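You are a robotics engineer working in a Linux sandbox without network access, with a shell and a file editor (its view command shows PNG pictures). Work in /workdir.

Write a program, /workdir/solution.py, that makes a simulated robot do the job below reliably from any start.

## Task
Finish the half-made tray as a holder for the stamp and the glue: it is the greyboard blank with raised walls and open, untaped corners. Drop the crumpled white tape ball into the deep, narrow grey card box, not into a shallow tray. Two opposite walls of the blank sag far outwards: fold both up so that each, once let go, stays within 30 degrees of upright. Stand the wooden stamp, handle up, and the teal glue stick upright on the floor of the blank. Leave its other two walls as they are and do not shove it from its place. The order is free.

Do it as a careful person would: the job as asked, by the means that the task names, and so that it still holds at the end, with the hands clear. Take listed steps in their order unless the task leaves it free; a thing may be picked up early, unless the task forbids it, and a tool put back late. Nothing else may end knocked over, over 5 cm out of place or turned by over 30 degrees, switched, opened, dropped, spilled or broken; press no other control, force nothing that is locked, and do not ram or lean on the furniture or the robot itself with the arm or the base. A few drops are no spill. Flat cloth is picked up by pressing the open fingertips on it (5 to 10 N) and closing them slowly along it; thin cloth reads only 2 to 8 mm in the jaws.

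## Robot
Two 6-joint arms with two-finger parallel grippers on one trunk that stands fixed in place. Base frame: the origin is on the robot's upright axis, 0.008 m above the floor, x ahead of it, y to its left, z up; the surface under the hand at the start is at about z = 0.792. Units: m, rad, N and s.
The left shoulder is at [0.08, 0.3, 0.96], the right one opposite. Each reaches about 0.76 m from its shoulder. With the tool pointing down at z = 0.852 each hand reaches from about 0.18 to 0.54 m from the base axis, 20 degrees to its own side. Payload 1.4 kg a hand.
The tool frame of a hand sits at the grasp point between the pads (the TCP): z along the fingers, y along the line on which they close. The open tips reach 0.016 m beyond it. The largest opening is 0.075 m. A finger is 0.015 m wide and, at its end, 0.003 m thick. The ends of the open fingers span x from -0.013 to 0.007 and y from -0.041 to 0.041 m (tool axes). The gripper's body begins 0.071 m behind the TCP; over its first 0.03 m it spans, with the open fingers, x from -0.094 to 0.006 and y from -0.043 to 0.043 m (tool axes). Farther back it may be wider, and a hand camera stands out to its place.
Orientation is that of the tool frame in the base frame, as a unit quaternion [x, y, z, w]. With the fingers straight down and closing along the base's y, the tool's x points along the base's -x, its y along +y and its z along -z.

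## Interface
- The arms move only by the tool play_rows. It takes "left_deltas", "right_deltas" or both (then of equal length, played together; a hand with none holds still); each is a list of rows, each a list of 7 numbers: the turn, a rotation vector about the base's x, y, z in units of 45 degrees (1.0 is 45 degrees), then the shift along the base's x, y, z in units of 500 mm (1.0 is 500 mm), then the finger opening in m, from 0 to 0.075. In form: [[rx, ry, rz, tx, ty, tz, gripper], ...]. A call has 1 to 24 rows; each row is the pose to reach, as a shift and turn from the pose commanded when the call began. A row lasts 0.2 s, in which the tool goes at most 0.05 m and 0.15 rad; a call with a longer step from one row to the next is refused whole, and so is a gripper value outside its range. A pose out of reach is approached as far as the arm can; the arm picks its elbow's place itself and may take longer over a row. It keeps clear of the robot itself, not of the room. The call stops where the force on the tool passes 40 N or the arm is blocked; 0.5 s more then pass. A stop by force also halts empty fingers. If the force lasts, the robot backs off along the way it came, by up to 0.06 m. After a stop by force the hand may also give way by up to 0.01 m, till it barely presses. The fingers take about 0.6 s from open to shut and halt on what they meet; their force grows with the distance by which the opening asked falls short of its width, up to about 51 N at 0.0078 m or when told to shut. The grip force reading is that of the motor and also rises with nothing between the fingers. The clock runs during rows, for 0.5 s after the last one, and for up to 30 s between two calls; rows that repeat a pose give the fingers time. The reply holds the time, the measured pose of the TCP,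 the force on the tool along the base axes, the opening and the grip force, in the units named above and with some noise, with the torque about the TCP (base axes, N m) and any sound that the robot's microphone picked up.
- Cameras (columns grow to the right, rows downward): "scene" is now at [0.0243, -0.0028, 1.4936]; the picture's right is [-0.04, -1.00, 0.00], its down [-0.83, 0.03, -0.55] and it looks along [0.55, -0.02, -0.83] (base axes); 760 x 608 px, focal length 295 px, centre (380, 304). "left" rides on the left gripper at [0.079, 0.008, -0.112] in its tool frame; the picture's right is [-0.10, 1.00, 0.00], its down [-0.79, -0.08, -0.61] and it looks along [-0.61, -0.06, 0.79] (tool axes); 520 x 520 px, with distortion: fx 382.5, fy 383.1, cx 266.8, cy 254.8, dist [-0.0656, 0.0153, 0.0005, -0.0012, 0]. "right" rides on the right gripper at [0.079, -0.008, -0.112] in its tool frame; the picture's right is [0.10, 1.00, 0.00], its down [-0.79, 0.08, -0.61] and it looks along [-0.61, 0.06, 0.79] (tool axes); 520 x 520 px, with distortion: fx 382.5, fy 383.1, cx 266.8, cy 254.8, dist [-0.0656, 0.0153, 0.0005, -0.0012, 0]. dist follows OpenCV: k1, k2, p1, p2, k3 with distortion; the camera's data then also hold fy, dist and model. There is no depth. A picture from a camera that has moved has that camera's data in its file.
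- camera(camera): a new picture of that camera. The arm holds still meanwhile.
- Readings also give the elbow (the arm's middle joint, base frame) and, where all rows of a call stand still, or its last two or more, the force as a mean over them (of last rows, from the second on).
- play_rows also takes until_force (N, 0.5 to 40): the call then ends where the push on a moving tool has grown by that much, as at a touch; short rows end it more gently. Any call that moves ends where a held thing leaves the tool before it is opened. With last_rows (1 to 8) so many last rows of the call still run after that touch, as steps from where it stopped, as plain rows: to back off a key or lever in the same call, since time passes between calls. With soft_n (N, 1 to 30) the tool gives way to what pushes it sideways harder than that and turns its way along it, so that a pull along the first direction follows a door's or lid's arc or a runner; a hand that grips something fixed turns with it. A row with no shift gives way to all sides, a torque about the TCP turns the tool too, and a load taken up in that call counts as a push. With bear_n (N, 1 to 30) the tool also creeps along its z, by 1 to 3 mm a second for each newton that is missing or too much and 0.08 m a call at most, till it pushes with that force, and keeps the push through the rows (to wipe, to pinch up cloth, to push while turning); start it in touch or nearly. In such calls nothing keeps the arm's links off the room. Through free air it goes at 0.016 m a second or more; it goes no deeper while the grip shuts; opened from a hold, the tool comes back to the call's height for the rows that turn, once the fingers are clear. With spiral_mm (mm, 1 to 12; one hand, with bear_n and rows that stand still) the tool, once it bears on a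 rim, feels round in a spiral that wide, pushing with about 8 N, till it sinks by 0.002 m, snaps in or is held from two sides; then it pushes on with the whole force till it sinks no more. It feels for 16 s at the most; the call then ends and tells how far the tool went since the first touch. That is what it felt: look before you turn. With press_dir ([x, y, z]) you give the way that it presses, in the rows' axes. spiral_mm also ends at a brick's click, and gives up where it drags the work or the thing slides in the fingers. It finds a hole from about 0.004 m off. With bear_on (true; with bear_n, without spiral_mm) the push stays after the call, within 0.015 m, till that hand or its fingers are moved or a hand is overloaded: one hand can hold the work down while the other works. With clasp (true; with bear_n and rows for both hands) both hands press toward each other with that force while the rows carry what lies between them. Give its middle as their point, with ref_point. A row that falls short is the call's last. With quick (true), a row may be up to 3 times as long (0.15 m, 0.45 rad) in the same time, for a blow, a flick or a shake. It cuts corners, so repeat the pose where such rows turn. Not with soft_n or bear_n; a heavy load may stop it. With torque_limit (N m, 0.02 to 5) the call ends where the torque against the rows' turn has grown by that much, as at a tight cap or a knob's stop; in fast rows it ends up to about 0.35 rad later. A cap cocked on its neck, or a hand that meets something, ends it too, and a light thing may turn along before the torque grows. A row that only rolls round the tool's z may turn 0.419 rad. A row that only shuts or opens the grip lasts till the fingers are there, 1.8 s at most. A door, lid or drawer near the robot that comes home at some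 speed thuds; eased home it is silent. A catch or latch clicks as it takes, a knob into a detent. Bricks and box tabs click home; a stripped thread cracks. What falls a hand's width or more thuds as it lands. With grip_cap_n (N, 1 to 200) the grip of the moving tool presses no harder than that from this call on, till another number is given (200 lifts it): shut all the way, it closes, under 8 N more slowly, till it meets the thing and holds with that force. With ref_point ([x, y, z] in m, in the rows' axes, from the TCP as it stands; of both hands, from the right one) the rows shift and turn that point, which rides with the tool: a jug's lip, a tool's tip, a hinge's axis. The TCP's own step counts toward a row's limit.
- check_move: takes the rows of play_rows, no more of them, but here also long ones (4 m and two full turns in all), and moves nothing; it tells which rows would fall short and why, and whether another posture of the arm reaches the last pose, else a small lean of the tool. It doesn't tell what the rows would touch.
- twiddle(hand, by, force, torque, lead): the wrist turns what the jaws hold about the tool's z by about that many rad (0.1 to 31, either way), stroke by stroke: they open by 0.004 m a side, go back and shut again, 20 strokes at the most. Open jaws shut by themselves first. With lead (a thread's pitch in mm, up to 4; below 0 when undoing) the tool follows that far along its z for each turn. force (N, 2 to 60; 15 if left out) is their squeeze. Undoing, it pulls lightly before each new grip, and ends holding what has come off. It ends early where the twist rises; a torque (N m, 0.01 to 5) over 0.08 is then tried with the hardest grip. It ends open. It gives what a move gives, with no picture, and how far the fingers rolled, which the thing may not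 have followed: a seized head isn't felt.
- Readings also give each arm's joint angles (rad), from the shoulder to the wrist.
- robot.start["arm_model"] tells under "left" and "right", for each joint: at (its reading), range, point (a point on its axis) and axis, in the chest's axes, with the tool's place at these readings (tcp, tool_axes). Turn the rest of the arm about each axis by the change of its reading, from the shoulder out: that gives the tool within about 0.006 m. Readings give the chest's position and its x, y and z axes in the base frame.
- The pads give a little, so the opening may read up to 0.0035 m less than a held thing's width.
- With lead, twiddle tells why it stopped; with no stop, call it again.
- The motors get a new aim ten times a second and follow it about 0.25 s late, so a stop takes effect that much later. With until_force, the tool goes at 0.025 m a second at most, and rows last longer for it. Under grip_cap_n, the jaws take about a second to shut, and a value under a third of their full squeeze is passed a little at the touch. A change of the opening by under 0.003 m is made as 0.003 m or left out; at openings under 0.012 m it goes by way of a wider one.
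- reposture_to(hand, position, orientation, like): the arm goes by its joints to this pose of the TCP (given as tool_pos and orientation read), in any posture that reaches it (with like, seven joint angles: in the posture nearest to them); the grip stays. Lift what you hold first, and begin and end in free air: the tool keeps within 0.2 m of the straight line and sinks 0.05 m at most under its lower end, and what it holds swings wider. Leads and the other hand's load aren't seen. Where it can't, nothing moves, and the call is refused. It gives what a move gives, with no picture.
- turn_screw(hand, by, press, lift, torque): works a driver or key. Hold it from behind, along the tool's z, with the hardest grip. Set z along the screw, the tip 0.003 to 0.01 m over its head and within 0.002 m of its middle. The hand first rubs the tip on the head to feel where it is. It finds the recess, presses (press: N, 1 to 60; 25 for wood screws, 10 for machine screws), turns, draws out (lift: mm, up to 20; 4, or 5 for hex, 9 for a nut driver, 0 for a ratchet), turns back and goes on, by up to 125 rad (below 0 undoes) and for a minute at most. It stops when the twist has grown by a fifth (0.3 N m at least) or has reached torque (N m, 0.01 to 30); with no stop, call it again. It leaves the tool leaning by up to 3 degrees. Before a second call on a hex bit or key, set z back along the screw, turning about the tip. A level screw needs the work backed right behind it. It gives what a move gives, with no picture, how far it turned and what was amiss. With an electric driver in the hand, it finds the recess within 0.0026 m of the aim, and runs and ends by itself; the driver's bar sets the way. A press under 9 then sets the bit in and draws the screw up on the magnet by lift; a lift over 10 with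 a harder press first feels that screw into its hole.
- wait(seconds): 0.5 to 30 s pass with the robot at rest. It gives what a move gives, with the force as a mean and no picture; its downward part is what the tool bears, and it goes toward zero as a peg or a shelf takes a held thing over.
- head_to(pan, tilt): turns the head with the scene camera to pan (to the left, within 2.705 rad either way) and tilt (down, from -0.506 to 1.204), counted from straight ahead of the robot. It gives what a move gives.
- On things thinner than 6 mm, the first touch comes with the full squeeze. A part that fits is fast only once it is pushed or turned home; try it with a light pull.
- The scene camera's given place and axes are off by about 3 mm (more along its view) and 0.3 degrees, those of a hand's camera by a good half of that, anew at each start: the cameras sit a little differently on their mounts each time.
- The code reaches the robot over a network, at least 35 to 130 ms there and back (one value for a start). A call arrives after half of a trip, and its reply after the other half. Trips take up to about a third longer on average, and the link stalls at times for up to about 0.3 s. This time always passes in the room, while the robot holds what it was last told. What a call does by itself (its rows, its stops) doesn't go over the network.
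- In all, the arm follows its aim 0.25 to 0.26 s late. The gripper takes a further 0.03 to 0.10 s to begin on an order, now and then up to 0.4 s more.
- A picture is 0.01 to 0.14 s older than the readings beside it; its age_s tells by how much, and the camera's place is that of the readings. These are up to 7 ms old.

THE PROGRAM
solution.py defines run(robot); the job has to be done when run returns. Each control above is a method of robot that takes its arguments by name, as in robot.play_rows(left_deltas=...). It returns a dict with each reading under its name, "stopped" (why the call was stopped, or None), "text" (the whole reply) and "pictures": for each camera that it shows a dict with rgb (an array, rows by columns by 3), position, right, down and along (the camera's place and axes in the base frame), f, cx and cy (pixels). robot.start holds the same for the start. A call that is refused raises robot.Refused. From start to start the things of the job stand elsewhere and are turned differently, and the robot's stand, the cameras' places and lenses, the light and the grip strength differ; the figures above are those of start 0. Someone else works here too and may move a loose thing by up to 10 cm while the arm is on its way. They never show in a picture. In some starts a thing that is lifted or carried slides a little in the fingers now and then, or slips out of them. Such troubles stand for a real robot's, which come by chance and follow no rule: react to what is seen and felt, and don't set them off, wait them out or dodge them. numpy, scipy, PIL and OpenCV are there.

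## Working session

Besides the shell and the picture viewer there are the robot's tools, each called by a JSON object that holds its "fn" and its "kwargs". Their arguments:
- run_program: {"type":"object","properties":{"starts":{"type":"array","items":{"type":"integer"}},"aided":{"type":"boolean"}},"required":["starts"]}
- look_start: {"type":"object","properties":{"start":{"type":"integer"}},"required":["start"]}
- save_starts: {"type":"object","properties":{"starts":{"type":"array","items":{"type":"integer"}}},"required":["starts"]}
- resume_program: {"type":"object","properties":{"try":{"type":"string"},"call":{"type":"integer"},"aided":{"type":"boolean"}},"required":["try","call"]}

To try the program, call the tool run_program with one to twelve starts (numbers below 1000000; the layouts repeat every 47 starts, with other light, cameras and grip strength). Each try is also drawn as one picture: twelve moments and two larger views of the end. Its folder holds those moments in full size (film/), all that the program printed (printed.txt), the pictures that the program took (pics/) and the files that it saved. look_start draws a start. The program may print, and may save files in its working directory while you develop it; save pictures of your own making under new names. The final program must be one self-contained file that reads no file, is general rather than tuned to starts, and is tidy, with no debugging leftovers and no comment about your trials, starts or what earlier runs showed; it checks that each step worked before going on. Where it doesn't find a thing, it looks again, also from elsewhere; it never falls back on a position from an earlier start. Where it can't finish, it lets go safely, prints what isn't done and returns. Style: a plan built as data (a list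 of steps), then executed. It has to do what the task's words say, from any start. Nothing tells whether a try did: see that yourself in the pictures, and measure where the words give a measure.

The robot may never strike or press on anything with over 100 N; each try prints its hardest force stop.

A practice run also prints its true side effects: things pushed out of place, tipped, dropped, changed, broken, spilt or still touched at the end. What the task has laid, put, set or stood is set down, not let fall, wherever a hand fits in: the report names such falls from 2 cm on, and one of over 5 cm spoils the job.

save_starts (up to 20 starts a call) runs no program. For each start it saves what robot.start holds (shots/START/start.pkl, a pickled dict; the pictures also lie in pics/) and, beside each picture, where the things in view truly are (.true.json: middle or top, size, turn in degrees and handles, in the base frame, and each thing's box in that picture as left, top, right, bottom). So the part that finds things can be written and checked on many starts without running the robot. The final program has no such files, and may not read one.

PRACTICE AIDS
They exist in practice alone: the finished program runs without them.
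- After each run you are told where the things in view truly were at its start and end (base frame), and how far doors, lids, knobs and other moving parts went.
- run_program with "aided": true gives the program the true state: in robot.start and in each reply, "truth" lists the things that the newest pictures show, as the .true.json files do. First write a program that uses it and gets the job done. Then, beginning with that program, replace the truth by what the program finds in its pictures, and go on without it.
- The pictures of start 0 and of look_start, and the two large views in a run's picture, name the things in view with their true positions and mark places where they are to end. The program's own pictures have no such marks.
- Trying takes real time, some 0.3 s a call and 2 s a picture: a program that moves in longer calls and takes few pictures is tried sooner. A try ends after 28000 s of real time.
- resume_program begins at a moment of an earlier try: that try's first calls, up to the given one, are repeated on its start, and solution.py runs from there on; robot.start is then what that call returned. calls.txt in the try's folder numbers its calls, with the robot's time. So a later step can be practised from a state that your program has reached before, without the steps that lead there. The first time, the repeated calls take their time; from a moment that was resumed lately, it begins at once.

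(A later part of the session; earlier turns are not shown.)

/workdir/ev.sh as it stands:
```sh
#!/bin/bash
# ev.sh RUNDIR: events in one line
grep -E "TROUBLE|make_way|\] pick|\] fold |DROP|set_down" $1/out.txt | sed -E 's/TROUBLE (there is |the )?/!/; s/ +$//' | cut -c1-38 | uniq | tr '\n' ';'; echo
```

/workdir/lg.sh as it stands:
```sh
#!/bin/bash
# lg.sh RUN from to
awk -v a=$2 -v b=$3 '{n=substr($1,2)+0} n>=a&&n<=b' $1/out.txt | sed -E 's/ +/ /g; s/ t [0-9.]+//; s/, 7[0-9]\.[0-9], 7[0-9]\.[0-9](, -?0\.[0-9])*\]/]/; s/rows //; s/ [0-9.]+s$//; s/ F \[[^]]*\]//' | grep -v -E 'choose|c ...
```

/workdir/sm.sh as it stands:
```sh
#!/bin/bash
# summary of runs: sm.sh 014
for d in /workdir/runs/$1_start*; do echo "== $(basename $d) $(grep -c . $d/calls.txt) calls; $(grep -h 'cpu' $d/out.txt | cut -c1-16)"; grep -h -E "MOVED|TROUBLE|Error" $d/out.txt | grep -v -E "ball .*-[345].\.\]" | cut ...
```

{"fn": "run_program", "kwargs": {"starts": [46,3,4,9,39,13,15,16,18,21,22,23], "aided": true}}

```text
start 46: the program ran to its end; ended at 287 s after 159 calls; force stops 0; side effects: none; picture: runs/021_start46/film.png
truly, at the start (base frame, m): crumpled tape ball middle [0.621, -0.125, 0.824], turned -94.0 degrees; deep card box middle [0.732, 0.073, 0.83], turned 94.0 degrees; blank wall middle [0.614, -0.187, 0.812], turned to 39.2 degrees (shut 0.0, open 90.0); blank wall middle [0.626, -0.062, 0.812], turned to 39.2 degrees (shut 0.0, open 90.0); lot stamp middle [0.694, -0.316, 0.838], turned 120.0 degrees; greyboard blank middle [0.62, -0.125, 0.801], turned -96.0 degrees; glue stick middle [0.606, 0.072, 0.849], turned -106.0 degrees; white card strip middle [0.522, 0.451, 0.801], turned -94.0 degrees; cream card strip middle [0.6, 0.334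, 0.802], turned -94.0 degrees; cream card strip middle [0.607, 0.309, 0.801], turned -94.0 degrees; blank wall middle [0.565, -0.119, 0.818], turned to 73.1 degrees (shut 0.0, open 90.0); white card strip middle [0.635, 0.404, 0.802], turned -94.0 degrees; grey card tray middle [0.563, 0.522, 0.819], turned 174.0 degrees; cream card strip middle [0.672, 0.353, 0.801], turned -94.0 degrees; cream card strip middle [0.569, 0.526, 0.803], turned 157.0 degrees; blank wall middle [0.674, -0.13, 0.818], turned to 73.1 degrees (shut 0.0, open 90.0)
truly, at the end (base frame, m): crumpled tape ball middle [0.733, 0.069, 0.824], turned -40.0 degrees; deep card box middle [0.725, 0.075, 0.83], turned 92.0 degrees; blank wall middle [0.617, -0.177, 0.818], turned to 76.3 degrees (shut 0.0, open 90.0); blank wall middle [0.627, -0.07, 0.818], turned to 75.2 degrees (shut 0.0, open 90.0); lot stamp middle [0.616, -0.147, 0.839], turned 176.0 degrees; greyboard blank middle [0.622, -0.124, 0.801], turned -96.0 degrees; glue stick middle [0.648, -0.106, 0.85], turned -112.0 degrees; white card strip middle [0.522, 0.451, 0.801], turned -94.0 degrees; grey card tray middle [-0.017, -0.6, 0.666], turned -139.0 degrees; grey card tray middle [0.179, -0.665, 0.677], turned 8.0 degrees; grey card tray middle [0.563, 0.522, 0.819], turned 174.0 degrees; grey card tray middle [0.046, -0.679, 0.656], turned 24.0 degrees; cream card strip middle [0.569, 0.526, 0.803], turned 157.0 degrees; grey card tray middle [0.096, -0.775, 0.665], turned -163.0 degrees; grey card tray middle [0.105, -0.658, 0.615], turned -57.0 degrees; grey card tray middle [-0.018, -0.656, 0.622], turned 85.0 degrees
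truly, parts that move: blank wall turns from 0 (shut) to 90 (open) degrees: 39.2 at the start, 38.8 to 39.2 on the way, 38.8 at the end; blank wall turns from 0 (shut) to 90 (open) degrees: 39.2 at the start, 38.8 to 39.2 on the way, 38.8 at the end; blank wall turns from 0 (shut) to 90 (open) degrees: 73.1 at the start, 73.1 to 73.4 on the way, 73.4 at the end; blank wall turns from 0 (shut) to 90 (open) degrees: 73.1 at the start, 73.1 to 73.4 on the way, 73.4 at the end; tape roll turns from 0 (shut) to 360 (open) degrees: -0 at the start, -0 to -0 on the way, -0 at the end; blank wall turns from 0 (shut) to 90 (open) degrees: 0 at the start, 0 to 0 on the way, 0 at the end; blank wall turns from 0 (shut) to 90 (open) degrees: -0.1 at the start, -0.1 to -0.1 on the way, -0.1 at the end; blank wall turns from 0 (shut) to 90 (open) degrees: 0 at the start, 0 to 0 on the way, 0 at the end
Trouble: the blank is not where it was.
Done: the tape ball is in the deep box
Done: the blank's right wall stays up
Done: the blank's left wall stays up
Done: the stamp stands in the blank
Done: the glue stick stands in the blank

start 3: the program ran to its end; ended at 195 s after 115 calls; force stops 0; side effects: none; picture: runs/021_start3/film.png
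truly, at the start (base frame, m): crumpled tape ball middle [0.59, -0.085, 0.818], turned -95.0 degrees; deep card box middle [0.631, 0.054, 0.824], turned -160.0 degrees; blank wall middle [0.581, -0.147, 0.806], turned to 39.2 degrees (shut 0.0, open 90.0); blank wall middle [0.597, -0.023, 0.806], turned to 39.2 degrees (shut 0.0, open 90.0); lot stamp middle [0.616, -0.273, 0.831], turned -136.0 degrees; greyboard blank middle [0.589, -0.085, 0.795], turned -97.0 degrees; glue stick middle [0.501, 0.025, 0.842], turned 7.0 degrees; cream card strip middle [0.583, 0.375, 0.796], turned -95.0 degrees; cream card strip middle [0.59, 0.349, 0.794], turned -95.0 degrees; white card strip middle [0.508, 0.494, 0.794], turned -95.0 degrees; blank wall middle [0.535, -0.078, 0.811], turned to 73.1 degrees (shut 0.0, open 90.0); tape roll middle [0.608, -0.502, 0.866], turned to -0.0 degrees (shut 0.0, open 360.0); cream card strip middle [0.656, 0.391, 0.794], turned -95.0 degrees; tape dispenser middle [0.605, -0.534, 0.841], turned -95.0 degrees; grey card tray middle [0.552, 0.563, 0.812], turned 173.0 degrees; cream card strip middle [0.558, 0.568, 0.796], turned 156.0 degrees
truly, at the end (base frame, m): crumpled tape ball middle [0.639, 0.051, 0.818], turned -122.0 degrees; deep card box middle [0.631, 0.054, 0.824], turned -160.0 degrees; blank wall middle [0.584, -0.139, 0.812], turned to 74.8 degrees (shut 0.0, open 90.0); blank wall middle [0.6, -0.033, 0.812], turned to 76.7 degrees (shut 0.0, open 90.0); lot stamp middle [0.586, -0.112, 0.833], turned 172.0 degrees; greyboard blank middle [0.592, -0.086, 0.795], turned -99.0 degrees; glue stick middle [0.57, -0.059, 0.844], turned -10.0 degrees; grey card tray middle [0.132, -0.611, 0.67], turned 7.0 degrees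; grey card tray middle [0.176, -0.692, 0.644], turned -104.0 degrees; grey card tray middle [0.146, -0.666, 0.625], turned 41.0 degrees; grey card tray middle [0.161, -0.768, 0.679], turned -144.0 degrees; grey card tray middle [0.046, -0.719, 0.658], turned -165.0 degrees; white card strip middle [0.508, 0.494, 0.794], turned -95.0 degrees; tape strip end middle [0.601, -0.582, 0.877], turned -95.0 degrees; tape strip middle [0.598, -0.612, 0.877], turned -95.0 degrees; tape roll middle [0.608, -0.502, 0.866], turned to -0.0 degrees (shut 0.0, open 360.0)
truly, parts that move: blank wall turns from 0 (shut) to 90 (open) degrees: 39.2 at the start, 38.5 to 39.2 on the way, 38.5 at the end; blank wall turns from 0 (shut) to 90 (open) degrees: 39.2 at the start, 38.5 to 39.2 on the way, 38.5 at the end; blank wall turns from 0 (shut) to 90 (open) degrees: 73.1 at the start, 73.1 to 73.2 on the way, 73.2 at the end; tape roll turns from 0 (shut) to 360 (open) degrees: -0 at the start, -0 to -0 on the way, -0 at the end; blank wall turns from 0 (shut) to 90 (open) degrees: 73.1 at the start, 73.1 to 73.2 on the way, 73.2 at the end; blank wall turns from 0 (shut) to 90 (open) degrees: 0 at the start, 0 to 0 on the way, 0 at the end; blank wall turns from 0 (shut) to 90 (open) degrees: -0.1 at the start, -0.1 to -0.1 on the way, -0.1 at the end; blank wall turns from 0 (shut) to 90 (open) degrees: 0 at the start, 0 to 0 on the way, 0 at the end
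Done: the tape ball is in the deep box
Done: the blank's right wall stays up
Done: the blank's left wall stays up
Done: the stamp stands in the blank
Done: the glue stick stands in the blank

start 4: the program ran to its end; ended at 190 s after 108 calls; force stops 0; side effects: none; picture: runs/021_start4/film.png
truly, at the start (base frame, m): crumpled tape ball middle [0.55, -0.102, 0.819], turned -93.0 degrees; deep card box middle [0.661, 0.095, 0.825], turned 160.0 degrees; blank wall middle [0.543, -0.165, 0.807], turned to 39.2 degrees (shut 0.0, open 90.0); blank wall middle [0.554, -0.04, 0.807], turned to 39.2 degrees (shut 0.0, open 90.0); lot stamp middle [0.618, -0.199, 0.832], turned 45.0 degrees; greyboard blank middle [0.549, -0.102, 0.796], turned -95.0 degrees; glue stick middle [0.46, 0.125, 0.843], turned 123.0 degrees; cream card strip middle [0.525, 0.357, 0.797], turned -93.0 degrees; cream card strip middle [0.533, 0.331, 0.796], turned -93.0 degrees; white card strip middle [0.446, 0.473, 0.796], turned -93.0 degrees; cream card strip middle [0.597, 0.376, 0.796], turned -93.0 degrees; blank wall middle [0.494, -0.097, 0.813], turned to 73.1 degrees (shut 0.0, open 90.0); grey card tray middle [0.487, 0.544, 0.813], turned 175.0 degrees; cream card strip middle [0.493, 0.549, 0.798], turned 158.0 degrees; tape roll middle [0.583, -0.518, 0.867], turned to -0.0 degrees (shut 0.0, open 360.0); blank wall middle [0.603, -0.107, 0.813], turned to 73.1 degrees (shut 0.0, open 90.0)
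truly, at the end (base frame, m): crumpled tape ball middle [0.67, 0.097, 0.819], turned -80.0 degrees; deep card box middle [0.661, 0.096, 0.825], turned 160.0 degrees; blank wall middle [0.544, -0.152, 0.813], turned to 76.0 degrees (shut 0.0, open 90.0); blank wall middle [0.554, -0.045, 0.813], turned to 76.7 degrees (shut 0.0, open 90.0); lot stamp middle [0.541, -0.123, 0.834], turned -5.0 degrees; greyboard blank middle [0.549, -0.098, 0.796], turned -95.0 degrees; glue stick middle [0.579, -0.076, 0.845], turned 96.0 degrees; grey card tray middle [0.111, -0.646, 0.672], turned 9.0 degrees; white card strip middle [0.446, 0.473, 0.796], turned -93.0 degrees; grey card tray middle [0.487, 0.544, 0.813], turned 175.0 degrees; tape roll middle [0.583, -0.518, 0.867], turned to -0.0 degrees (shut 0.0, open 360.0); tape strip end middle [0.579, -0.599, 0.878], turned -93.0 degrees; cream card strip middle [0.493, 0.549, 0.798], turned 158.0 degrees; tape strip middle [0.577, -0.629, 0.878], turned -93.0 degrees; grey card tray middle [0.158, -0.724, 0.645], turned -102.0 degrees; tape dispenser middle [0.581, -0.55, 0.842], turned -93.0 degrees
truly, parts that move: blank wall turns from 0 (shut) to 90 (open) degrees: 39.2 at the start, 39 to 39.2 on the way, 39 at the end; blank wall turns from 0 (shut) to 90 (open) degrees: 39.2 at the start, 39 to 39.2 on the way, 39 at the end; blank wall turns from 0 (shut) to 90 (open) degrees: 73.1 at the start, 73.1 to 73.2 on the way, 73.2 at the end; tape roll turns from 0 (shut) to 360 (open) degrees: -0 at the start, -0 to -0 on the way, -0 at the end; blank wall turns from 0 (shut) to 90 (open) degrees: 73.1 at the start, 73.1 to 73.2 on the way, 73.2 at the end; blank wall turns from 0 (shut) to 90 (open) degrees: 0 at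 the start, 0 to 0 on the way, 0 at the end; blank wall turns from 0 (shut) to 90 (open) degrees: 0 at the start, 0 to 0 on the way, 0 at the end; blank wall turns from 0 (shut) to 90 (open) degrees: -0.1 at the start, -0.1 to -0.1 on the way, -0.1 at the end
Done: the tape ball is in the deep box
Done: the blank's right wall stays up
Done: the blank's left wall stays up
Done: the stamp stands in the blank
Done: the glue stick stands in the blank

start 9: the program ran to its end; ended at 286 s after 159 calls; force stops 0; side effects: none; picture: runs/021_start9/film.png
truly, at the start (base frame, m): crumpled tape ball middle [0.552, -0.08, 0.833], turned -92.0 degrees; deep card box middle [0.6, 0.135, 0.84], turned 89.0 degrees; blank wall middle [0.547, -0.142, 0.821], turned to 39.2 degrees (shut 0.0, open 90.0); blank wall middle [0.556, -0.017, 0.821], turned to 39.2 degrees (shut 0.0, open 90.0); lot stamp middle [0.673, -0.114, 0.847], turned -14.0 degrees; greyboard blank middle [0.551, -0.08, 0.81], turned -94.0 degrees; glue stick middle [0.53, 0.03, 0.858], turned 97.0 degrees; cream card strip middle [0.529, 0.353, 0.81], turned -92.0 degrees; cream card strip middle [0.521, 0.379, 0.811], turned -92.0 degrees; white card strip middle [0.44, 0.494, 0.81], turned -92.0 degrees; white card strip middle [0.554, 0.449, 0.811], turned -92.0 degrees; blank wall middle [0.497, -0.076, 0.827], turned to 73.1 degrees (shut 0.0, open 90.0); tape roll middle [0.592, -0.495, 0.882], turned to -0.0 degrees (shut 0.0, open 360.0); grey card tray middle [0.481, 0.566, 0.828], turned 176.0 degrees; cream card strip middle [0.486, 0.57, 0.812], turned 159.0 degrees; blank wall middle [0.606, -0.084, 0.827], turned to 73.1 degrees (shut 0.0, open 90.0)
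truly, at the end (base frame, m): crumpled tape ball middle [0.592, 0.135, 0.833], turned -72.0 degrees; deep card box middle [0.6, 0.135, 0.84], turned 89.0 degrees; blank wall middle [0.548, -0.128, 0.827], turned to 75.5 degrees (shut 0.0, open 90.0); blank wall middle [0.557, -0.021, 0.828], turned to 76.3 degrees (shut 0.0, open 90.0); lot stamp middle [0.549, -0.099, 0.849], turned -7.0 degrees; greyboard blank middle [0.552, -0.075, 0.81], turned -95.0 degrees; glue stick middle [0.534, -0.051, 0.86], turned 4.0 degrees; white card strip middle [0.44, 0.494, 0.81], turned -92.0 degrees; grey card tray middle [0.122, -0.63, 0.686], turned 10.0 degrees; grey card tray middle [0.481, 0.566, 0.828], turned 176.0 degrees; cream card strip middle [0.486, 0.57, 0.812], turned 159.0 degrees; grey card tray middle [0.17, -0.708, 0.66], turned -101.0 degrees; grey card strip middle [0.508, 0.664, 0.826], turned -166.0 degrees; grey card tray middle [0.138, -0.683, 0.64], turned 44.0 degrees; white card strip middle [0.509, 0.672, 0.829], turned -173.0 degrees; white card strip middle [0.508, 0.665, 0.82], turned -179.0 degrees
truly, parts that move: blank wall turns from 0 (shut) to 90 (open) degrees: 39.2 at the start, 39 to 75.6 on the way, 75.6 at the end; blank wall turns from 0 (shut) to 90 (open) degrees: 39.2 at the start, 39 to 39.8 on the way, 39.8 at the end; blank wall turns from 0 (shut) to 90 (open) degrees: 73.1 at the start, 73.1 to 73.2 on the way, 73.2 at the end; tape roll turns from 0 (shut) to 360 (open) degrees: -0 at the start, -0 to -0 on the way, -0 at the end; blank wall turns from 0 (shut) to 90 (open) degrees: 73.1 at the start, 73.1 to 73.2 on the way, 73.2 at the end; blank wall turns from 0 (shut) to 90 (open) degrees: 0 at the start, 0 to 0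 on the way, 0 at the end; blank wall turns from 0 (shut) to 90 (open) degrees: 0 at the start, 0 to 0 on the way, 0 at the end; blank wall turns from 0 (shut) to 90 (open) degrees: -0.1 at the start, -0.1 to -0.1 on the way, -0.1 at the end
Done: the tape ball is in the deep box
Done: the blank's right wall stays up
Done: the blank's left wall stays up
Done: the stamp stands in the blank
Done: the glue stick stands in the blank

start 39: the program ran to its end; ended at 214 s after 135 calls; force stops 0; side effects: none; picture: runs/021_start39/film.png
truly, at the start (base frame, m): crumpled tape ball middle [0.641, 0.026, 0.817], turned -85.0 degrees; deep card box middle [0.662, 0.243, 0.823], turned 98.0 degrees; blank wall middle [0.643, -0.037, 0.805], turned to 39.2 degrees (shut 0.0, open 90.0); blank wall middle [0.636, 0.089, 0.805], turned to 39.2 degrees (shut 0.0, open 90.0); lot stamp middle [0.68, -0.155, 0.83], turned -66.0 degrees; greyboard blank middle [0.64, 0.026, 0.794], turned -87.0 degrees; glue stick middle [0.574, 0.109, 0.841], turned -151.0 degrees; cream card strip middle [0.561, 0.452, 0.793], turned -85.0 degrees; cream card strip middle [0.55, 0.476, 0.795], turned -85.0 degrees; white card strip middle [0.455, 0.58, 0.793], turned -85.0 degrees; cream card strip middle [0.619, 0.506, 0.793], turned -85.0 degrees; white card strip middle [0.574, 0.55, 0.794], turned -85.0 degrees; blank wall middle [0.585, 0.023, 0.81], turned to 73.1 degrees (shut 0.0, open 90.0); tape roll middle [0.734, -0.381, 0.865], turned to -0.0 degrees (shut 0.0, open 360.0); tape dispenser middle [0.736, -0.413, 0.84], turned -85.0 degrees; grey card tray middle [0.285, -0.575, 0.669], turned 17.0 degrees
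truly, at the end (base frame, m): crumpled tape ball middle [0.663, 0.242, 0.817], turned -83.0 degrees; deep card box middle [0.662, 0.243, 0.823], turned 98.0 degrees; blank wall middle [0.644, -0.026, 0.811], turned to 75.7 degrees (shut 0.0, open 90.0); blank wall middle [0.637, 0.081, 0.811], turned to 75.6 degrees (shut 0.0, open 90.0); lot stamp middle [0.64, -0.002, 0.832], turned 5.0 degrees; greyboard blank middle [0.641, 0.028, 0.794], turned -86.0 degrees; glue stick middle [0.622, 0.05, 0.843], turned -140.0 degrees; grey card tray middle [0.285, -0.575, 0.669], turned 17.0 degrees; white card strip middle [0.455, 0.58, 0.793], turned -85.0 degrees; grey card tray middle [0.156, -0.609, 0.649], turned 32.0 degrees; grey card tray middle [0.221, -0.696, 0.657], turned -155.0 degrees; grey card tray middle [0.486, 0.657, 0.811], turned -177.0 degrees; grey card tray middle [0.211, -0.579, 0.608], turned -48.0 degrees; grey card tray middle [0.309, -0.626, 0.624], turned 51.0 degrees; grey card tray middle [0.343, -0.646, 0.643], turned -94.0 degrees; cream card strip middle [0.49, 0.662, 0.795], turned 166.0 degrees
truly, parts that move: blank wall turns from 0 (shut) to 90 (open) degrees: 39.2 at the start, 38.9 to 39.2 on the way, 38.9 at the end; blank wall turns from 0 (shut) to 90 (open) degrees: 39.2 at the start, 38.8 to 39.2 on the way, 38.8 at the end; blank wall turns from 0 (shut) to 90 (open) degrees: 73.1 at the start, 73.1 to 73.3 on the way, 73.3 at the end; tape roll turns from 0 (shut) to 360 (open) degrees: -0 at the start, -0 to -0 on the way, -0 at the end; blank wall turns from 0 (shut) to 90 (open) degrees: 73.1 at the start, 73.1 to 73.4 on the way, 73.4 at the end; blank wall turns from 0 (shut) to 90 (open) degrees: 0 at the start,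 0 to 0 on the way, 0 at the end; blank wall turns from 0 (shut) to 90 (open) degrees: -0.1 at the start, -0.1 to -0.1 on the way, -0.1 at the end; blank wall turns from 0 (shut) to 90 (open) degrees: 0 at the start, 0 to 0 on the way, 0 at the end
Done: the tape ball is in the deep box
Done: the blank's right wall stays up
Done: the blank's left wall stays up
Done: the stamp stands in the blank
Done: the glue stick stands in the blank

start 13: the program ran to its end; ended at 195 s after 111 calls; force stops 0; side effects: none; picture: runs/021_start13/film.png
truly, at the start (base frame, m): crumpled tape ball middle [0.575, -0.086, 0.821], turned -94.0 degrees; deep card box middle [0.628, 0.184, 0.827], turned 13.0 degrees; blank wall middle [0.568, -0.149, 0.809], turned to 39.2 degrees (shut 0.0, open 90.0); blank wall middle [0.581, -0.024, 0.809], turned to 39.2 degrees (shut 0.0, open 90.0); lot stamp middle [0.681, -0.203, 0.834], turned 72.0 degrees; greyboard blank middle [0.574, -0.086, 0.798], turned -96.0 degrees; glue stick middle [0.635, 0.036, 0.845], turned 172.0 degrees; cream card strip middle [0.557, 0.373, 0.799], turned -94.0 degrees; cream card strip middle [0.564, 0.347, 0.797], turned -94.0 degrees; white card strip middle [0.48, 0.49, 0.797], turned -94.0 degrees; white card strip middle [0.592, 0.442, 0.798], turned -94.0 degrees; blank wall middle [0.52, -0.08, 0.815], turned to 73.1 degrees (shut 0.0, open 90.0); tape roll middle [0.603, -0.503, 0.869], turned to -0.0 degrees (shut 0.0, open 360.0); grey card tray middle [0.522, 0.561, 0.815], turned 174.0 degrees; cream card strip middle [0.527, 0.565, 0.8], turned 157.0 degrees; tape dispenser middle [0.601, -0.534, 0.844], turned -94.0 degrees
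truly, at the end (base frame, m): crumpled tape ball middle [0.639, 0.18, 0.821], turned -126.0 degrees; deep card box middle [0.628, 0.185, 0.827], turned 14.0 degrees; blank wall middle [0.57, -0.135, 0.815], turned to 76.4 degrees (shut 0.0, open 90.0); blank wall middle [0.582, -0.028, 0.815], turned to 75.8 degrees (shut 0.0, open 90.0); lot stamp middle [0.573, -0.107, 0.836], turned 160.0 degrees; greyboard blank middle [0.576, -0.082, 0.798], turned -96.0 degrees; glue stick middle [0.559, -0.061, 0.847], turned 159.0 degrees; white card strip middle [0.48, 0.49, 0.797], turned -94.0 degrees; grey card tray middle [0.522, 0.561, 0.815], turned 174.0 degrees; grey card tray middle [0.13, -0.624, 0.674], turned 8.0 degrees; tape roll middle [0.603, -0.503, 0.869], turned to -0.0 degrees (shut 0.0, open 360.0); cream card strip middle [0.527, 0.565, 0.8], turned 157.0 degrees; tape strip end middle [0.597, -0.583, 0.88], turned -94.0 degrees; tape strip middle [0.595, -0.613, 0.88], turned -94.0 degrees; tape dispenser middle [0.601, -0.534, 0.844], turned -94.0 degrees; grey card tray middle [0.175, -0.703, 0.647], turned -103.0 degrees
truly, parts that move: blank wall turns from 0 (shut) to 90 (open) degrees: 39.2 at the start, 38.9 to 39.2 on the way, 38.9 at the end; blank wall turns from 0 (shut) to 90 (open) degrees: 39.2 at the start, 38.8 to 39.2 on the way, 38.8 at the end; blank wall turns from 0 (shut) to 90 (open) degrees: 73.1 at the start, 73.1 to 73.2 on the way, 73.2 at the end; tape roll turns from 0 (shut) to 360 (open) degrees: -0 at the start, -0 to -0 on the way, -0 at the end; blank wall turns from 0 (shut) to 90 (open) degrees: 73.1 at the start, 73.1 to 73.2 on the way, 73.2 at the end; blank wall turns from 0 (shut) to 90 (open) degrees: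 0 at the start, 0 to 0 on the way, 0 at the end; blank wall turns from 0 (shut) to 90 (open) degrees: 0 at the start, 0 to 0 on the way, 0 at the end; blank wall turns from 0 (shut) to 90 (open) degrees: -0.1 at the start, -0.1 to -0.1 on the way, -0.1 at the end
Done: the tape ball is in the deep box
Done: the blank's right wall stays up
Done: the blank's left wall stays up
Done: the stamp stands in the blank
Done: the glue stick stands in the blank

start 15: the program ran to its end; ended at 187 s after 110 calls; force stops 0; side effects: none; picture: runs/021_start15/film.png
truly, at the start (base frame, m): crumpled tape ball middle [0.618, -0.066, 0.815], turned -91.0 degrees; deep card box middle [0.667, 0.191, 0.822], turned -68.0 degrees; blank wall middle [0.613, -0.129, 0.803], turned to 39.2 degrees (shut 0.0, open 90.0); blank wall middle [0.62, -0.004, 0.803], turned to 39.2 degrees (shut 0.0, open 90.0); lot stamp middle [0.673, -0.259, 0.829], turned -45.0 degrees; greyboard blank middle [0.617, -0.067, 0.792], turned -93.0 degrees; glue stick middle [0.512, 0.148, 0.84], turned -56.0 degrees; cream card strip middle [0.577, 0.391, 0.793], turned -91.0 degrees; cream card strip middle [0.586, 0.366, 0.792], turned -91.0 degrees; white card strip middle [0.494, 0.504, 0.792], turned -91.0 degrees; white card strip middle [0.609, 0.462, 0.793], turned -91.0 degrees; cream card strip middle [0.648, 0.413, 0.792], turned -91.0 degrees; blank wall middle [0.562, -0.064, 0.809], turned to 73.1 degrees (shut 0.0, open 90.0); grey card tray middle [0.533, 0.577, 0.81], turned 177.0 degrees; cream card strip middle [0.538, 0.582, 0.794], turned 160.0 degrees; tape roll middle [0.666, -0.481, 0.864], turned to -0.0 degrees (shut 0.0, open 360.0)
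truly, at the end (base frame, m): crumpled tape ball middle [0.671, 0.191, 0.815], turned -73.0 degrees; deep card box middle [0.663, 0.19, 0.822], turned -71.0 degrees; blank wall middle [0.615, -0.117, 0.809], turned to 75.0 degrees (shut 0.0, open 90.0); blank wall middle [0.623, -0.009, 0.81], turned to 77.0 degrees (shut 0.0, open 90.0); lot stamp middle [0.612, -0.09, 0.831], turned -4.0 degrees; greyboard blank middle [0.619, -0.063, 0.792], turned -94.0 degrees; glue stick middle [0.6, -0.041, 0.842], turned -89.0 degrees; grey card tray middle [0.199, -0.625, 0.668], turned 11.0 degrees; grey card tray middle [0.067, -0.645, 0.647], turned 26.0 degrees; white card strip middle [0.494, 0.504, 0.792], turned -91.0 degrees; grey card tray middle [0.121, -0.738, 0.656], turned -161.0 degrees; grey card tray middle [0.248, -0.702, 0.642], turned -100.0 degrees; grey card tray middle [0.216, -0.678, 0.622], turned 45.0 degrees; grey card tray middle [0.125, -0.621, 0.606], turned -55.0 degrees; grey card tray middle [0.239, -0.779, 0.677], turned -140.0 degrees; grey card tray middle [0.533, 0.577, 0.81], turned 177.0 degrees
truly, parts that move: blank wall turns from 0 (shut) to 90 (open) degrees: 39.2 at the start, 38.9 to 39.2 on the way, 38.9 at the end; blank wall turns from 0 (shut) to 90 (open) degrees: 39.2 at the start, 38.9 to 39.2 on the way, 38.9 at the end; blank wall turns from 0 (shut) to 90 (open) degrees: 73.1 at the start, 73.1 to 73.2 on the way, 73.2 at the end; tape roll turns from 0 (shut) to 360 (open) degrees: -0 at the start, -0 to -0 on the way, -0 at the end; blank wall turns from 0 (shut) to 90 (open) degrees: 73.1 at the start, 73.1 to 73.2 on the way, 73.2 at the end; blank wall turns from 0 (shut) to 90 (open) degrees: 0 at the start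, 0 to 0 on the way, 0 at the end; blank wall turns from 0 (shut) to 90 (open) degrees: 0 at the start, 0 to 0 on the way, 0 at the end; blank wall turns from 0 (shut) to 90 (open) degrees: -0.1 at the start, -0.1 to -0.1 on the way, -0.1 at the end
Done: the tape ball is in the deep box
Done: the blank's right wall stays up
Done: the blank's left wall stays up
Done: the stamp stands in the blank
Done: the glue stick stands in the blank

start 16: the program ran to its end; ended at 229 s after 136 calls; force stops 0; side effects: none; picture: runs/021_start16/film.png
truly, at the start (base frame, m): crumpled tape ball middle [0.588, -0.03, 0.833], turned -89.0 degrees; deep card box middle [0.64, 0.17, 0.84], turned -107.0 degrees; blank wall middle [0.587, -0.093, 0.821], turned to 39.2 degrees (shut 0.0, open 90.0); blank wall middle [0.588, 0.032, 0.821], turned to 39.2 degrees (shut 0.0, open 90.0); lot stamp middle [0.685, -0.128, 0.847], turned -40.0 degrees; greyboard blank middle [0.587, -0.03, 0.81], turned -91.0 degrees; glue stick middle [0.549, 0.111, 0.858], turned -141.0 degrees; cream card strip middle [0.537, 0.4, 0.81], turned -89.0 degrees; cream card strip middle [0.527, 0.425, 0.811], turned -89.0 degrees; white card strip middle [0.439, 0.534, 0.81], turned -89.0 degrees; cream card strip middle [0.597, 0.45, 0.81], turned -89.0 degrees; white card strip middle [0.555, 0.497, 0.811], turned -89.0 degrees; tape roll middle [0.655, -0.442, 0.882], turned to -0.0 degrees (shut 0.0, open 360.0); blank wall middle [0.533, -0.03, 0.827], turned to 73.1 degrees (shut 0.0, open 90.0); tape dispenser middle [0.656, -0.474, 0.857], turned -89.0 degrees; grey card tray middle [0.474, 0.609, 0.828], turned 179.0 degrees
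truly, at the end (base frame, m): crumpled tape ball middle [0.64, 0.17, 0.833], turned -73.0 degrees; deep card box middle [0.64, 0.17, 0.84], turned -107.0 degrees; blank wall middle [0.591, -0.084, 0.827], turned to 75.0 degrees (shut 0.0, open 90.0); blank wall middle [0.59, 0.024, 0.827], turned to 75.8 degrees (shut 0.0, open 90.0); lot stamp middle [0.584, -0.051, 0.849], turned -2.0 degrees; greyboard blank middle [0.591, -0.03, 0.81], turned -90.0 degrees; glue stick middle [0.615, -0.002, 0.86], turned -159.0 degrees; white card strip middle [0.439, 0.534, 0.81], turned -89.0 degrees; grey card tray middle [0.195, -0.607, 0.686], turned 14.0 degrees; grey card tray middle [0.474, 0.609, 0.828], turned 179.0 degrees; cream card strip middle [0.479, 0.614, 0.812], turned 162.0 degrees; grey card tray middle [0.248, -0.682, 0.66], turned -97.0 degrees; grey card tray middle [0.215, -0.66, 0.64], turned 48.0 degrees; cream card strip middle [0.527, 0.425, 0.811], turned -89.0 degrees; grey card strip middle [0.495, 0.709, 0.826], turned -162.0 degrees; grey card tray middle [0.064, -0.633, 0.665], turned 29.0 degrees
truly, parts that move: blank wall turns from 0 (shut) to 90 (open) degrees: 39.2 at the start, 38.1 to 39.2 on the way, 38.1 at the end; blank wall turns from 0 (shut) to 90 (open) degrees: 39.2 at the start, 38.1 to 39.2 on the way, 38.1 at the end; tape roll turns from 0 (shut) to 360 (open) degrees: -0 at the start, -0 to -0 on the way, -0 at the end; blank wall turns from 0 (shut) to 90 (open) degrees: 73.1 at the start, 73.1 to 73.2 on the way, 73.2 at the end; blank wall turns from 0 (shut) to 90 (open) degrees: 73.1 at the start, 73.1 to 73.2 on the way, 73.2 at the end; blank wall turns from 0 (shut) to 90 (open) degrees: 0 at the start, 0 to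 0 on the way, 0 at the end; blank wall turns from 0 (shut) to 90 (open) degrees: 0 at the start, 0 to 0 on the way, 0 at the end; blank wall turns from 0 (shut) to 90 (open) degrees: -0.1 at the start, -0.1 to -0.1 on the way, -0.1 at the end
Trouble: the blank is not where it was.
Done: the tape ball is in the deep box
Done: the blank's right wall stays up
Done: the blank's left wall stays up
Done: the stamp stands in the blank
Done: the glue stick stands in the blank

start 18: the program ran to its end; ended at 191 s after 110 calls; force stops 0; side effects: none; picture: runs/021_start18/film.png
truly, at the start (base frame, m): crumpled tape ball middle [0.607, -0.108, 0.83], turned -92.0 degrees; deep card box middle [0.682, 0.095, 0.836], turned -164.0 degrees; blank wall middle [0.601, -0.171, 0.818], turned to 39.2 degrees (shut 0.0, open 90.0); blank wall middle [0.611, -0.045, 0.818], turned to 39.2 degrees (shut 0.0, open 90.0); lot stamp middle [0.751, -0.162, 0.844], turned -13.0 degrees; greyboard blank middle [0.606, -0.108, 0.807], turned -94.0 degrees; glue stick middle [0.563, 0.14, 0.855], turned -152.0 degrees; cream card strip middle [0.576, 0.35, 0.808], turned -92.0 degrees; cream card strip middle [0.584, 0.325, 0.807], turned -92.0 degrees; white card strip middle [0.495, 0.465, 0.807], turned -92.0 degrees; blank wall middle [0.551, -0.104, 0.824], turned to 73.1 degrees (shut 0.0, open 90.0); cream card strip middle [0.647, 0.371, 0.807], turned -92.0 degrees; grey card tray middle [0.535, 0.537, 0.824], turned 176.0 degrees; cream card strip middle [0.54, 0.542, 0.809], turned 159.0 degrees; blank wall middle [0.66, -0.112, 0.824], turned to 73.1 degrees (shut 0.0, open 90.0); tape roll middle [0.646, -0.524, 0.878], turned to -0.0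 degrees (shut 0.0, open 360.0)
truly, at the end (base frame, m): crumpled tape ball middle [0.699, 0.103, 0.83], turned -98.0 degrees; deep card box middle [0.682, 0.094, 0.836], turned -164.0 degrees; blank wall middle [0.603, -0.154, 0.824], turned to 76.2 degrees (shut 0.0, open 90.0); blank wall middle [0.611, -0.046, 0.824], turned to 75.3 degrees (shut 0.0, open 90.0); lot stamp middle [0.604, -0.123, 0.845], turned -4.0 degrees; greyboard blank middle [0.607, -0.1, 0.807], turned -94.0 degrees; glue stick middle [0.628, -0.082, 0.856], turned -166.0 degrees; grey card tray middle [0.177, -0.658, 0.683], turned 10.0 degrees; white card strip middle [0.495, 0.465, 0.807], turned -92.0 degrees; grey card tray middle [0.225, -0.736, 0.657], turned -101.0 degrees; grey card tray middle [0.193, -0.712, 0.637], turned 44.0 degrees; grey card tray middle [0.044, -0.675, 0.662], turned 25.0 degrees; grey card tray middle [0.535, 0.537, 0.824], turned 176.0 degrees; grey card tray middle [0.103, -0.652, 0.621], turned -56.0 degrees; cream card strip middle [0.54, 0.542, 0.809], turned 159.0 degrees; grey card tray middle [0.097, -0.77, 0.671], turned -162.0 degrees
truly, parts that move: blank wall turns from 0 (shut) to 90 (open) degrees: 39.2 at the start, 38.1 to 39.2 on the way, 38.1 at the end; blank wall turns from 0 (shut) to 90 (open) degrees: 39.2 at the start, 38.1 to 39.2 on the way, 38.1 at the end; blank wall turns from 0 (shut) to 90 (open) degrees: 73.1 at the start, 73.1 to 73.2 on the way, 73.2 at the end; blank wall turns from 0 (shut) to 90 (open) degrees: 73.1 at the start, 73.1 to 73.6 on the way, 73.6 at the end; tape roll turns from 0 (shut) to 360 (open) degrees: -0 at the start, -0 to -0 on the way, -0 at the end; blank wall turns from 0 (shut) to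 90 (open) degrees: 0 at the start, 0 to 0 on the way, 0 at the end; blank wall turns from 0 (shut) to 90 (open) degrees: -0.1 at the start, -0.1 to -0.1 on the way, -0.1 at the end; blank wall turns from 0 (shut) to 90 (open) degrees: 0 at the start, 0 to 0 on the way, 0 at the end
Done: the tape ball is in the deep box
Done: the blank's right wall stays up
Done: the blank's left wall stays up
Done: the stamp stands in the blank
Done: the glue stick stands in the blank

start 21: the program ran to its end; ended at 197 s after 112 calls; force stops 0; side effects: none; picture: runs/021_start21/film.png
truly, at the start (base frame, m): crumpled tape ball middle [0.59, -0.112, 0.816], turned -95.0 degrees; deep card box middle [0.604, 0.028, 0.822], turned 7.0 degrees; blank wall middle [0.581, -0.174, 0.804], turned to 39.2 degrees (shut 0.0, open 90.0); blank wall middle [0.597, -0.05, 0.804], turned to 39.2 degrees (shut 0.0, open 90.0); lot stamp middle [0.738, -0.15, 0.829], turned -140.0 degrees; greyboard blank middle [0.589, -0.112, 0.793], turned -97.0 degrees; glue stick middle [0.499, 0.069, 0.84], turned -62.0 degrees; cream card strip middle [0.584, 0.347, 0.794], turned -95.0 degrees; cream card strip middle [0.591, 0.322, 0.793], turned -95.0 degrees; white card strip middle [0.51, 0.467, 0.793], turned -95.0 degrees; blank wall middle [0.535, -0.105, 0.81], turned to 73.1 degrees (shut 0.0, open 90.0); white card strip middle [0.621, 0.416, 0.793], turned -95.0 degrees; cream card strip middle [0.657, 0.364, 0.793], turned -95.0 degrees; grey card tray middle [0.554, 0.536, 0.81], turned 173.0 degrees; cream card strip middle [0.559, 0.541, 0.795], turned 156.0 degrees; tape roll middle [0.607, -0.529, 0.864], turned to -0.0 degrees (shut 0.0, open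 360.0)
truly, at the end (base frame, m): crumpled tape ball middle [0.605, 0.033, 0.816], turned -43.0 degrees; deep card box middle [0.602, 0.022, 0.822], turned 5.0 degrees; blank wall middle [0.584, -0.167, 0.81], turned to 76.3 degrees (shut 0.0, open 90.0); blank wall middle [0.597, -0.06, 0.81], turned to 75.5 degrees (shut 0.0, open 90.0); lot stamp middle [0.579, -0.138, 0.831], turned 173.0 degrees; greyboard blank middle [0.59, -0.114, 0.793], turned -97.0 degrees; glue stick middle [0.62, -0.093, 0.842], turned -67.0 degrees; grey card tray middle [0.131, -0.638, 0.669], turned 7.0 degrees; white card strip middle [0.51, 0.467, 0.793], turned -95.0 degrees; grey card tray middle [-0.063, -0.566, 0.658], turned -141.0 degrees; grey card tray middle [0.554, 0.536, 0.81], turned 173.0 degrees; grey card tray middle [-0.003, -0.647, 0.648], turned 22.0 degrees; grey card tray middle [0.174, -0.718, 0.642], turned -104.0 degrees; grey card tray middle [0.144, -0.692, 0.623], turned 41.0 degrees; cream card strip middle [0.559, 0.541, 0.795], turned 156.0 degrees; grey card tray middle [0.045, -0.745, 0.657], turned -165.0 degrees
truly, parts that move: blank wall turns from 0 (shut) to 90 (open) degrees: 39.2 at the start, 38.9 to 39.2 on the way, 38.9 at the end; blank wall turns from 0 (shut) to 90 (open) degrees: 39.2 at the start, 38.9 to 39.2 on the way, 38.9 at the end; blank wall turns from 0 (shut) to 90 (open) degrees: 73.1 at the start, 73.1 to 73.2 on the way, 73.2 at the end; tape roll turns from 0 (shut) to 360 (open) degrees: -0 at the start, -0 to -0 on the way, -0 at the end; blank wall turns from 0 (shut) to 90 (open) degrees: 73.1 at the start, 73.1 to 73.2 on the way, 73.2 at the end; blank wall turns from 0 (shut) to 90 (open) degrees: 0 at the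 start, 0 to 0 on the way, 0 at the end; blank wall turns from 0 (shut) to 90 (open) degrees: -0.1 at the start, -0.1 to -0.1 on the way, -0.1 at the end; blank wall turns from 0 (shut) to 90 (open) degrees: 0 at the start, 0 to 0 on the way, 0 at the end
Done: the tape ball is in the deep box
Done: the blank's right wall stays up
Done: the blank's left wall stays up
Done: the stamp stands in the blank
Done: the glue stick stands in the blank

start 22: the program ran to its end; ended at 189 s after 114 calls; force stops 0; side effects: none; picture: runs/021_start22/film.png
truly, at the start (base frame, m): crumpled tape ball middle [0.587, -0.067, 0.832], turned -88.0 degrees; deep card box middle [0.607, 0.108, 0.838], turned -81.0 degrees; blank wall middle [0.587, -0.13, 0.82], turned to 39.2 degrees (shut 0.0, open 90.0); blank wall middle [0.586, -0.004, 0.82], turned to 39.2 degrees (shut 0.0, open 90.0); lot stamp middle [0.723, -0.122, 0.846], turned -35.0 degrees; greyboard blank middle [0.587, -0.067, 0.809], turned -90.0 degrees; glue stick middle [0.534, 0.229, 0.857], turned -6.0 degrees; cream card strip middle [0.53, 0.363, 0.809], turned -88.0 degrees; cream card strip middle [0.52, 0.388, 0.81], turned -88.0 degrees; white card strip middle [0.431, 0.496, 0.809], turned -88.0 degrees; white card strip middle [0.548, 0.46, 0.81], turned -88.0 degrees; blank wall middle [0.532, -0.067, 0.826], turned to 73.1 degrees (shut 0.0, open 90.0); grey card tray middle [0.465, 0.571, 0.826], turned -180.0 degrees; cream card strip middle [0.47, 0.576, 0.811], turned 163.0 degrees; tape roll middle [0.66, -0.478, 0.88], turned to -0.0 degrees (shut 0.0, open 360.0); tape dispenser middle [0.661, -0.51, 0.855], turned -88.0 degrees
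truly, at the end (base frame, m): crumpled tape ball middle [0.608, 0.107, 0.832], turned -48.0 degrees; deep card box middle [0.607, 0.108, 0.838], turned -81.0 degrees; blank wall middle [0.589, -0.118, 0.826], turned to 75.2 degrees (shut 0.0, open 90.0); blank wall middle [0.589, -0.01, 0.826], turned to 76.1 degrees (shut 0.0, open 90.0); lot stamp middle [0.586, -0.093, 0.847], turned -1.0 degrees; greyboard blank middle [0.589, -0.064, 0.809], turned -90.0 degrees; glue stick middle [0.568, -0.043, 0.858], turned -29.0 degrees; white card strip middle [0.431, 0.496, 0.809], turned -88.0 degrees; grey card tray middle [0.465, 0.571, 0.826], turned -180.0 degrees; cream card strip middle [0.47, 0.576, 0.811], turned 163.0 degrees; grey card tray middle [0.202, -0.649, 0.685], turned 14.0 degrees; grey card strip middle [0.484, 0.671, 0.824], turned -162.0 degrees; cream card strip middle [0.52, 0.388, 0.81], turned -88.0 degrees; white card strip middle [0.485, 0.679, 0.827], turned -168.0 degrees; white card strip middle [0.484, 0.672, 0.819], turned -175.0 degrees; white card strip middle [0.484, 0.67, 0.815], turned -175.0 degrees
truly, parts that move: blank wall turns from 0 (shut) to 90 (open) degrees: 39.2 at the start, 37.3 to 39.2 on the way, 37.3 at the end; blank wall turns from 0 (shut) to 90 (open) degrees: 39.2 at the start, 38.9 to 39.2 on the way, 38.9 at the end; blank wall turns from 0 (shut) to 90 (open) degrees: 73.1 at the start, 73.1 to 73.2 on the way, 73.2 at the end; tape roll turns from 0 (shut) to 360 (open) degrees: -0 at the start, -0 to -0 on the way, -0 at the end; blank wall turns from 0 (shut) to 90 (open) degrees: 73.1 at the start, 73.1 to 73.3 on the way, 73.3 at the end; blank wall turns from 0 (shut) to 90 (open) degrees: 0 at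 the start, 0 to 0 on the way, 0 at the end; blank wall turns from 0 (shut) to 90 (open) degrees: 0 at the start, 0 to 0 on the way, 0 at the end; blank wall turns from 0 (shut) to 90 (open) degrees: -0.1 at the start, -0.1 to -0.1 on the way, -0.1 at the end
Done: the tape ball is in the deep box
Done: the blank's right wall stays up
Done: the blank's left wall stays up
Done: the stamp stands in the blank
Done: the glue stick stands in the blank

start 23: the program ran to its end; ended at 194 s after 111 calls; force stops 0; side effects: none; picture: runs/021_start23/film.png
truly, at the start (base frame, m): crumpled tape ball middle [0.621, -0.135, 0.824], turned -94.0 degrees; deep card box middle [0.674, 0.051, 0.83], turned -101.0 degrees; blank wall middle [0.613, -0.197, 0.812], turned to 39.2 degrees (shut 0.0, open 90.0); blank wall middle [0.627, -0.072, 0.812], turned to 39.2 degrees (shut 0.0, open 90.0); lot stamp middle [0.668, -0.255, 0.837], turned 65.0 degrees; greyboard blank middle [0.62, -0.135, 0.801], turned -96.0 degrees; glue stick middle [0.545, -0.028, 0.848], turned -154.0 degrees; white card strip middle [0.531, 0.442, 0.8], turned -94.0 degrees; cream card strip middle [0.607, 0.324, 0.802], turned -94.0 degrees; cream card strip middle [0.614, 0.299, 0.8], turned -94.0 degrees; blank wall middle [0.566, -0.129, 0.818], turned to 73.1 degrees (shut 0.0, open 90.0); white card strip middle [0.643, 0.393, 0.801], turned -94.0 degrees; grey card tray middle [0.574, 0.513, 0.818], turned 174.0 degrees; cream card strip middle [0.579, 0.517, 0.803], turned 157.0 degrees; cream card strip middle [0.679, 0.342, 0.8], turned -94.0 degrees; blank wall middle [0.675, -0.141, 0.818], turned to 73.1 degrees (shut 0.0, open 90.0)
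truly, at the end (base frame, m): crumpled tape ball middle [0.674, 0.047, 0.824], turned -106.0 degrees; deep card box middle [0.663, 0.045, 0.83], turned -100.0 degrees; blank wall middle [0.617, -0.189, 0.818], turned to 75.6 degrees (shut 0.0, open 90.0); blank wall middle [0.63, -0.082, 0.818], turned to 76.8 degrees (shut 0.0, open 90.0); lot stamp middle [0.615, -0.155, 0.839], turned 3.0 degrees; greyboard blank middle [0.624, -0.135, 0.801], turned -97.0 degrees; glue stick middle [0.655, -0.111, 0.85], turned -149.0 degrees; grey card tray middle [0.171, -0.668, 0.677], turned 8.0 degrees; grey card tray middle [-0.024, -0.601, 0.666], turned -140.0 degrees; grey card tray middle [0.038, -0.681, 0.656], turned 23.0 degrees; grey card tray middle [0.087, -0.777, 0.664], turned -164.0 degrees; grey card tray middle [0.185, -0.723, 0.631], turned 42.0 degrees; grey card tray middle [0.097, -0.66, 0.615], turned -58.0 degrees; grey card tray middle [0.216, -0.748, 0.65], turned -103.0 degrees; white card strip middle [0.531, 0.442, 0.8], turned -94.0 degrees; grey card tray middle [0.203, -0.824, 0.685], turned -143.0 degrees
truly, parts that move: blank wall turns from 0 (shut) to 90 (open) degrees: 39.2 at the start, 38.9 to 39.2 on the way, 38.9 at the end; blank wall turns from 0 (shut) to 90 (open) degrees: 39.2 at the start, 38.7 to 39.2 on the way, 38.7 at the end; blank wall turns from 0 (shut) to 90 (open) degrees: 73.1 at the start, 73.1 to 73.7 on the way, 73.7 at the end; blank wall turns from 0 (shut) to 90 (open) degrees: 73.1 at the start, 73.1 to 73.2 on the way, 73.2 at the end; tape roll turns from 0 (shut) to 360 (open) degrees: -0 at the start, -0 to -0 on the way, -0 at the end; blank wall turns from 0 (shut) to 90 (open) degrees: 0 at the start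, 0 to 0 on the way, 0 at the end; blank wall turns from 0 (shut) to 90 (open) degrees: -0.1 at the start, -0.1 to -0.1 on the way, -0.1 at the end; blank wall turns from 0 (shut) to 90 (open) degrees: 0 at the start, 0 to 0 on the way, 0 at the end
Done: the tape ball is in the deep box
Done: the blank's right wall stays up
Done: the blank's left wall stays up
Done: the stamp stands in the blank
Done: the glue stick stands in the blank
```

```bash
cd /workdir && ./sm.sh 021; for n in 46 9 16; do ./ev.sh runs/021_start$n; done; cat fd.sh
```

```text
== 021_start13 111 calls; [111] cpu 49.300
[39] MOVED greyboard blank [ 1. -7.  0.] yaw -1.0 tilt 0
[57] MOVED greyboard blank [3. 9. 0.] yaw -1.0 tilt 0
== 021_start15 110 calls; [110] cpu 37.684
[38] MOVED greyboard blank [ 5. -7.  0.] yaw -1.0 tilt 0
[59] MOVED greyboard blank [ 5. 12.  0.] yaw 0.0 tilt 0
== 021_start16 136 calls; [136] cpu 51.566
[40] MOVED greyboard blank [ 2. -6.  0.] yaw 1.0 tilt 0
[62] MOVED greyboard blank [4. 8. 0.] yaw 2.0 tilt 0
[84] TROUBLE the blank is not where it was
== 021_start18 110 calls; [110] cpu 41.913
[36] MOVED greyboard blank [ 4. -6.  0.] yaw 0.0 tilt 0
[56] MOVED greyboard blank [1. 9. 0.] yaw -1.0 tilt 0
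== 021_start21 112 calls; [112] cpu 40.659
[25] MOVED deep card box [-2. -6.  0.] yaw -2.0 tilt 0
[39] MOVED greyboard blank [  0. -10.   0.] yaw -1.0 tilt 0
[60] MOVED greyboard blank [ 4. 11.  0.] yaw -1.0 tilt 0
== 021_start22 114 calls; [114] cpu 48.047
[42] MOVED greyboard blank [ 4. -5.  0.] yaw 0.0 tilt 0
[62] MOVED greyboard blank [ 3. 12.  0.] yaw 0.0 tilt 0
== 021_start23 111 calls; [111] cpu 33.552
[23] MOVED crumpled tape ball [-10.  -6.   0.] yaw -1.0 tilt 0
[23] MOVED deep card box [-11.  -6.   0.] yaw 1.0 tilt 0
[36] MOVED greyboard blank [ 3. -9.  0.] yaw -1.0 tilt 0
[59] MOVED greyboard blank [ 6. 13.  0.] yaw 0.0 tilt 0
== 021_start3 115 calls; [115] cpu 41.804
[65] MOVED greyboard blank [ 5. 12.  0.] yaw 0.0 tilt 0
== 021_start39 135 calls; [135] cpu 38.118
[52] TROUBLE there is no way to fold the wall
[81] MOVED greyboard blank [3. 8. 0.] yaw 0.0 tilt 0
== 021_start4 108 calls; [108] cpu 41.374
[41] MOVED greyboard blank [ 6. -4.  0.] yaw 0.0 tilt 0
[59] MOVED greyboard blank [ 4. 11.  0.] yaw 1.0 tilt 0
== 021_start46 159 calls; [159] cpu 60.383
[5] TROUBLE there is no way to move the ball
[9] TROUBLE there is no way to move the ball
[46] MOVED crumpled tape ball [-7.  2.  0.] yaw -1.0 tilt 0
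[46] MOVED deep card box [-7.  2.  0.] yaw -2.0 tilt 0
[60] MOVED greyboard blank [  4. -10.   0.] yaw -2.0 tilt 0
[81] MOVED greyboard blank [3. 9. 0.] yaw -1.0 tilt 0
[104] TROUBLE the blank is not where it was
== 021_start9 159 calls; [159] cpu 59.724
[41] MOVED greyboard blank [ 4. -6.  0.] yaw 0.0 tilt 0
[53] TROUBLE there is no way to fold the wall
[80] MOVED greyboard blank [ 5. 12.  0.] yaw -1.0 tilt 0
[5] pick ball;[5] !no way to move the ball;[9] !no way to move the ball;[9] make_way  ball;[9] pick ball;[16] set_down right;[27] pick ball;[39] set_down left  box;[50] fold 3;[70] fold 1;[91] pick stamp;[102] set_down right  blank;[104] !blank is not where it was;[104] set_down right;[114] pick stamp;[126] set_down right  blank;[137] pick glue;[148] set_down right  blank;
[5] pick ball;[16] set_down left  box;[27] fold 3;[51] fold 1;[53] !no way to fold the wall;[53] make_way  blank;[53] pick glue;[61] set_down left;[70] fold 1;[90] pick stamp;[101] set_down right  blank;[112] pick glue;[121] set_down right  blank;[132] pick glue;[143] set_down right  blank;[155] fold 1;
[5] pick ball;[16] set_down left  box;[27] fold 3;[50] fold 1;[71] pick stamp;[82] set_down right  blank;[84] !blank is not where it was;[84] set_down right;[93] pick stamp;[103] set_down right  blank;[114] pick glue;[125] set_down right  blank;
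#!/bin/bash
# fd.sh RUNDIR from to: finds only, compact
./lg.sh $1 $2 $3 220 | grep -E "find|look|survey|measure|MOVED|TROUBLE|arm \[" | sed -E 's/ at \[[^]]*\] moved \[[^]]*\]//; s/find //; s/\.[0-9]?([] ])/\1/g; s/ lean 0//; s/ tilt 0//' | awk '{k=$1;$1="";if(k!=p)printf "\n%s",k;p=k;printf "%s;",$0}'; echo
```

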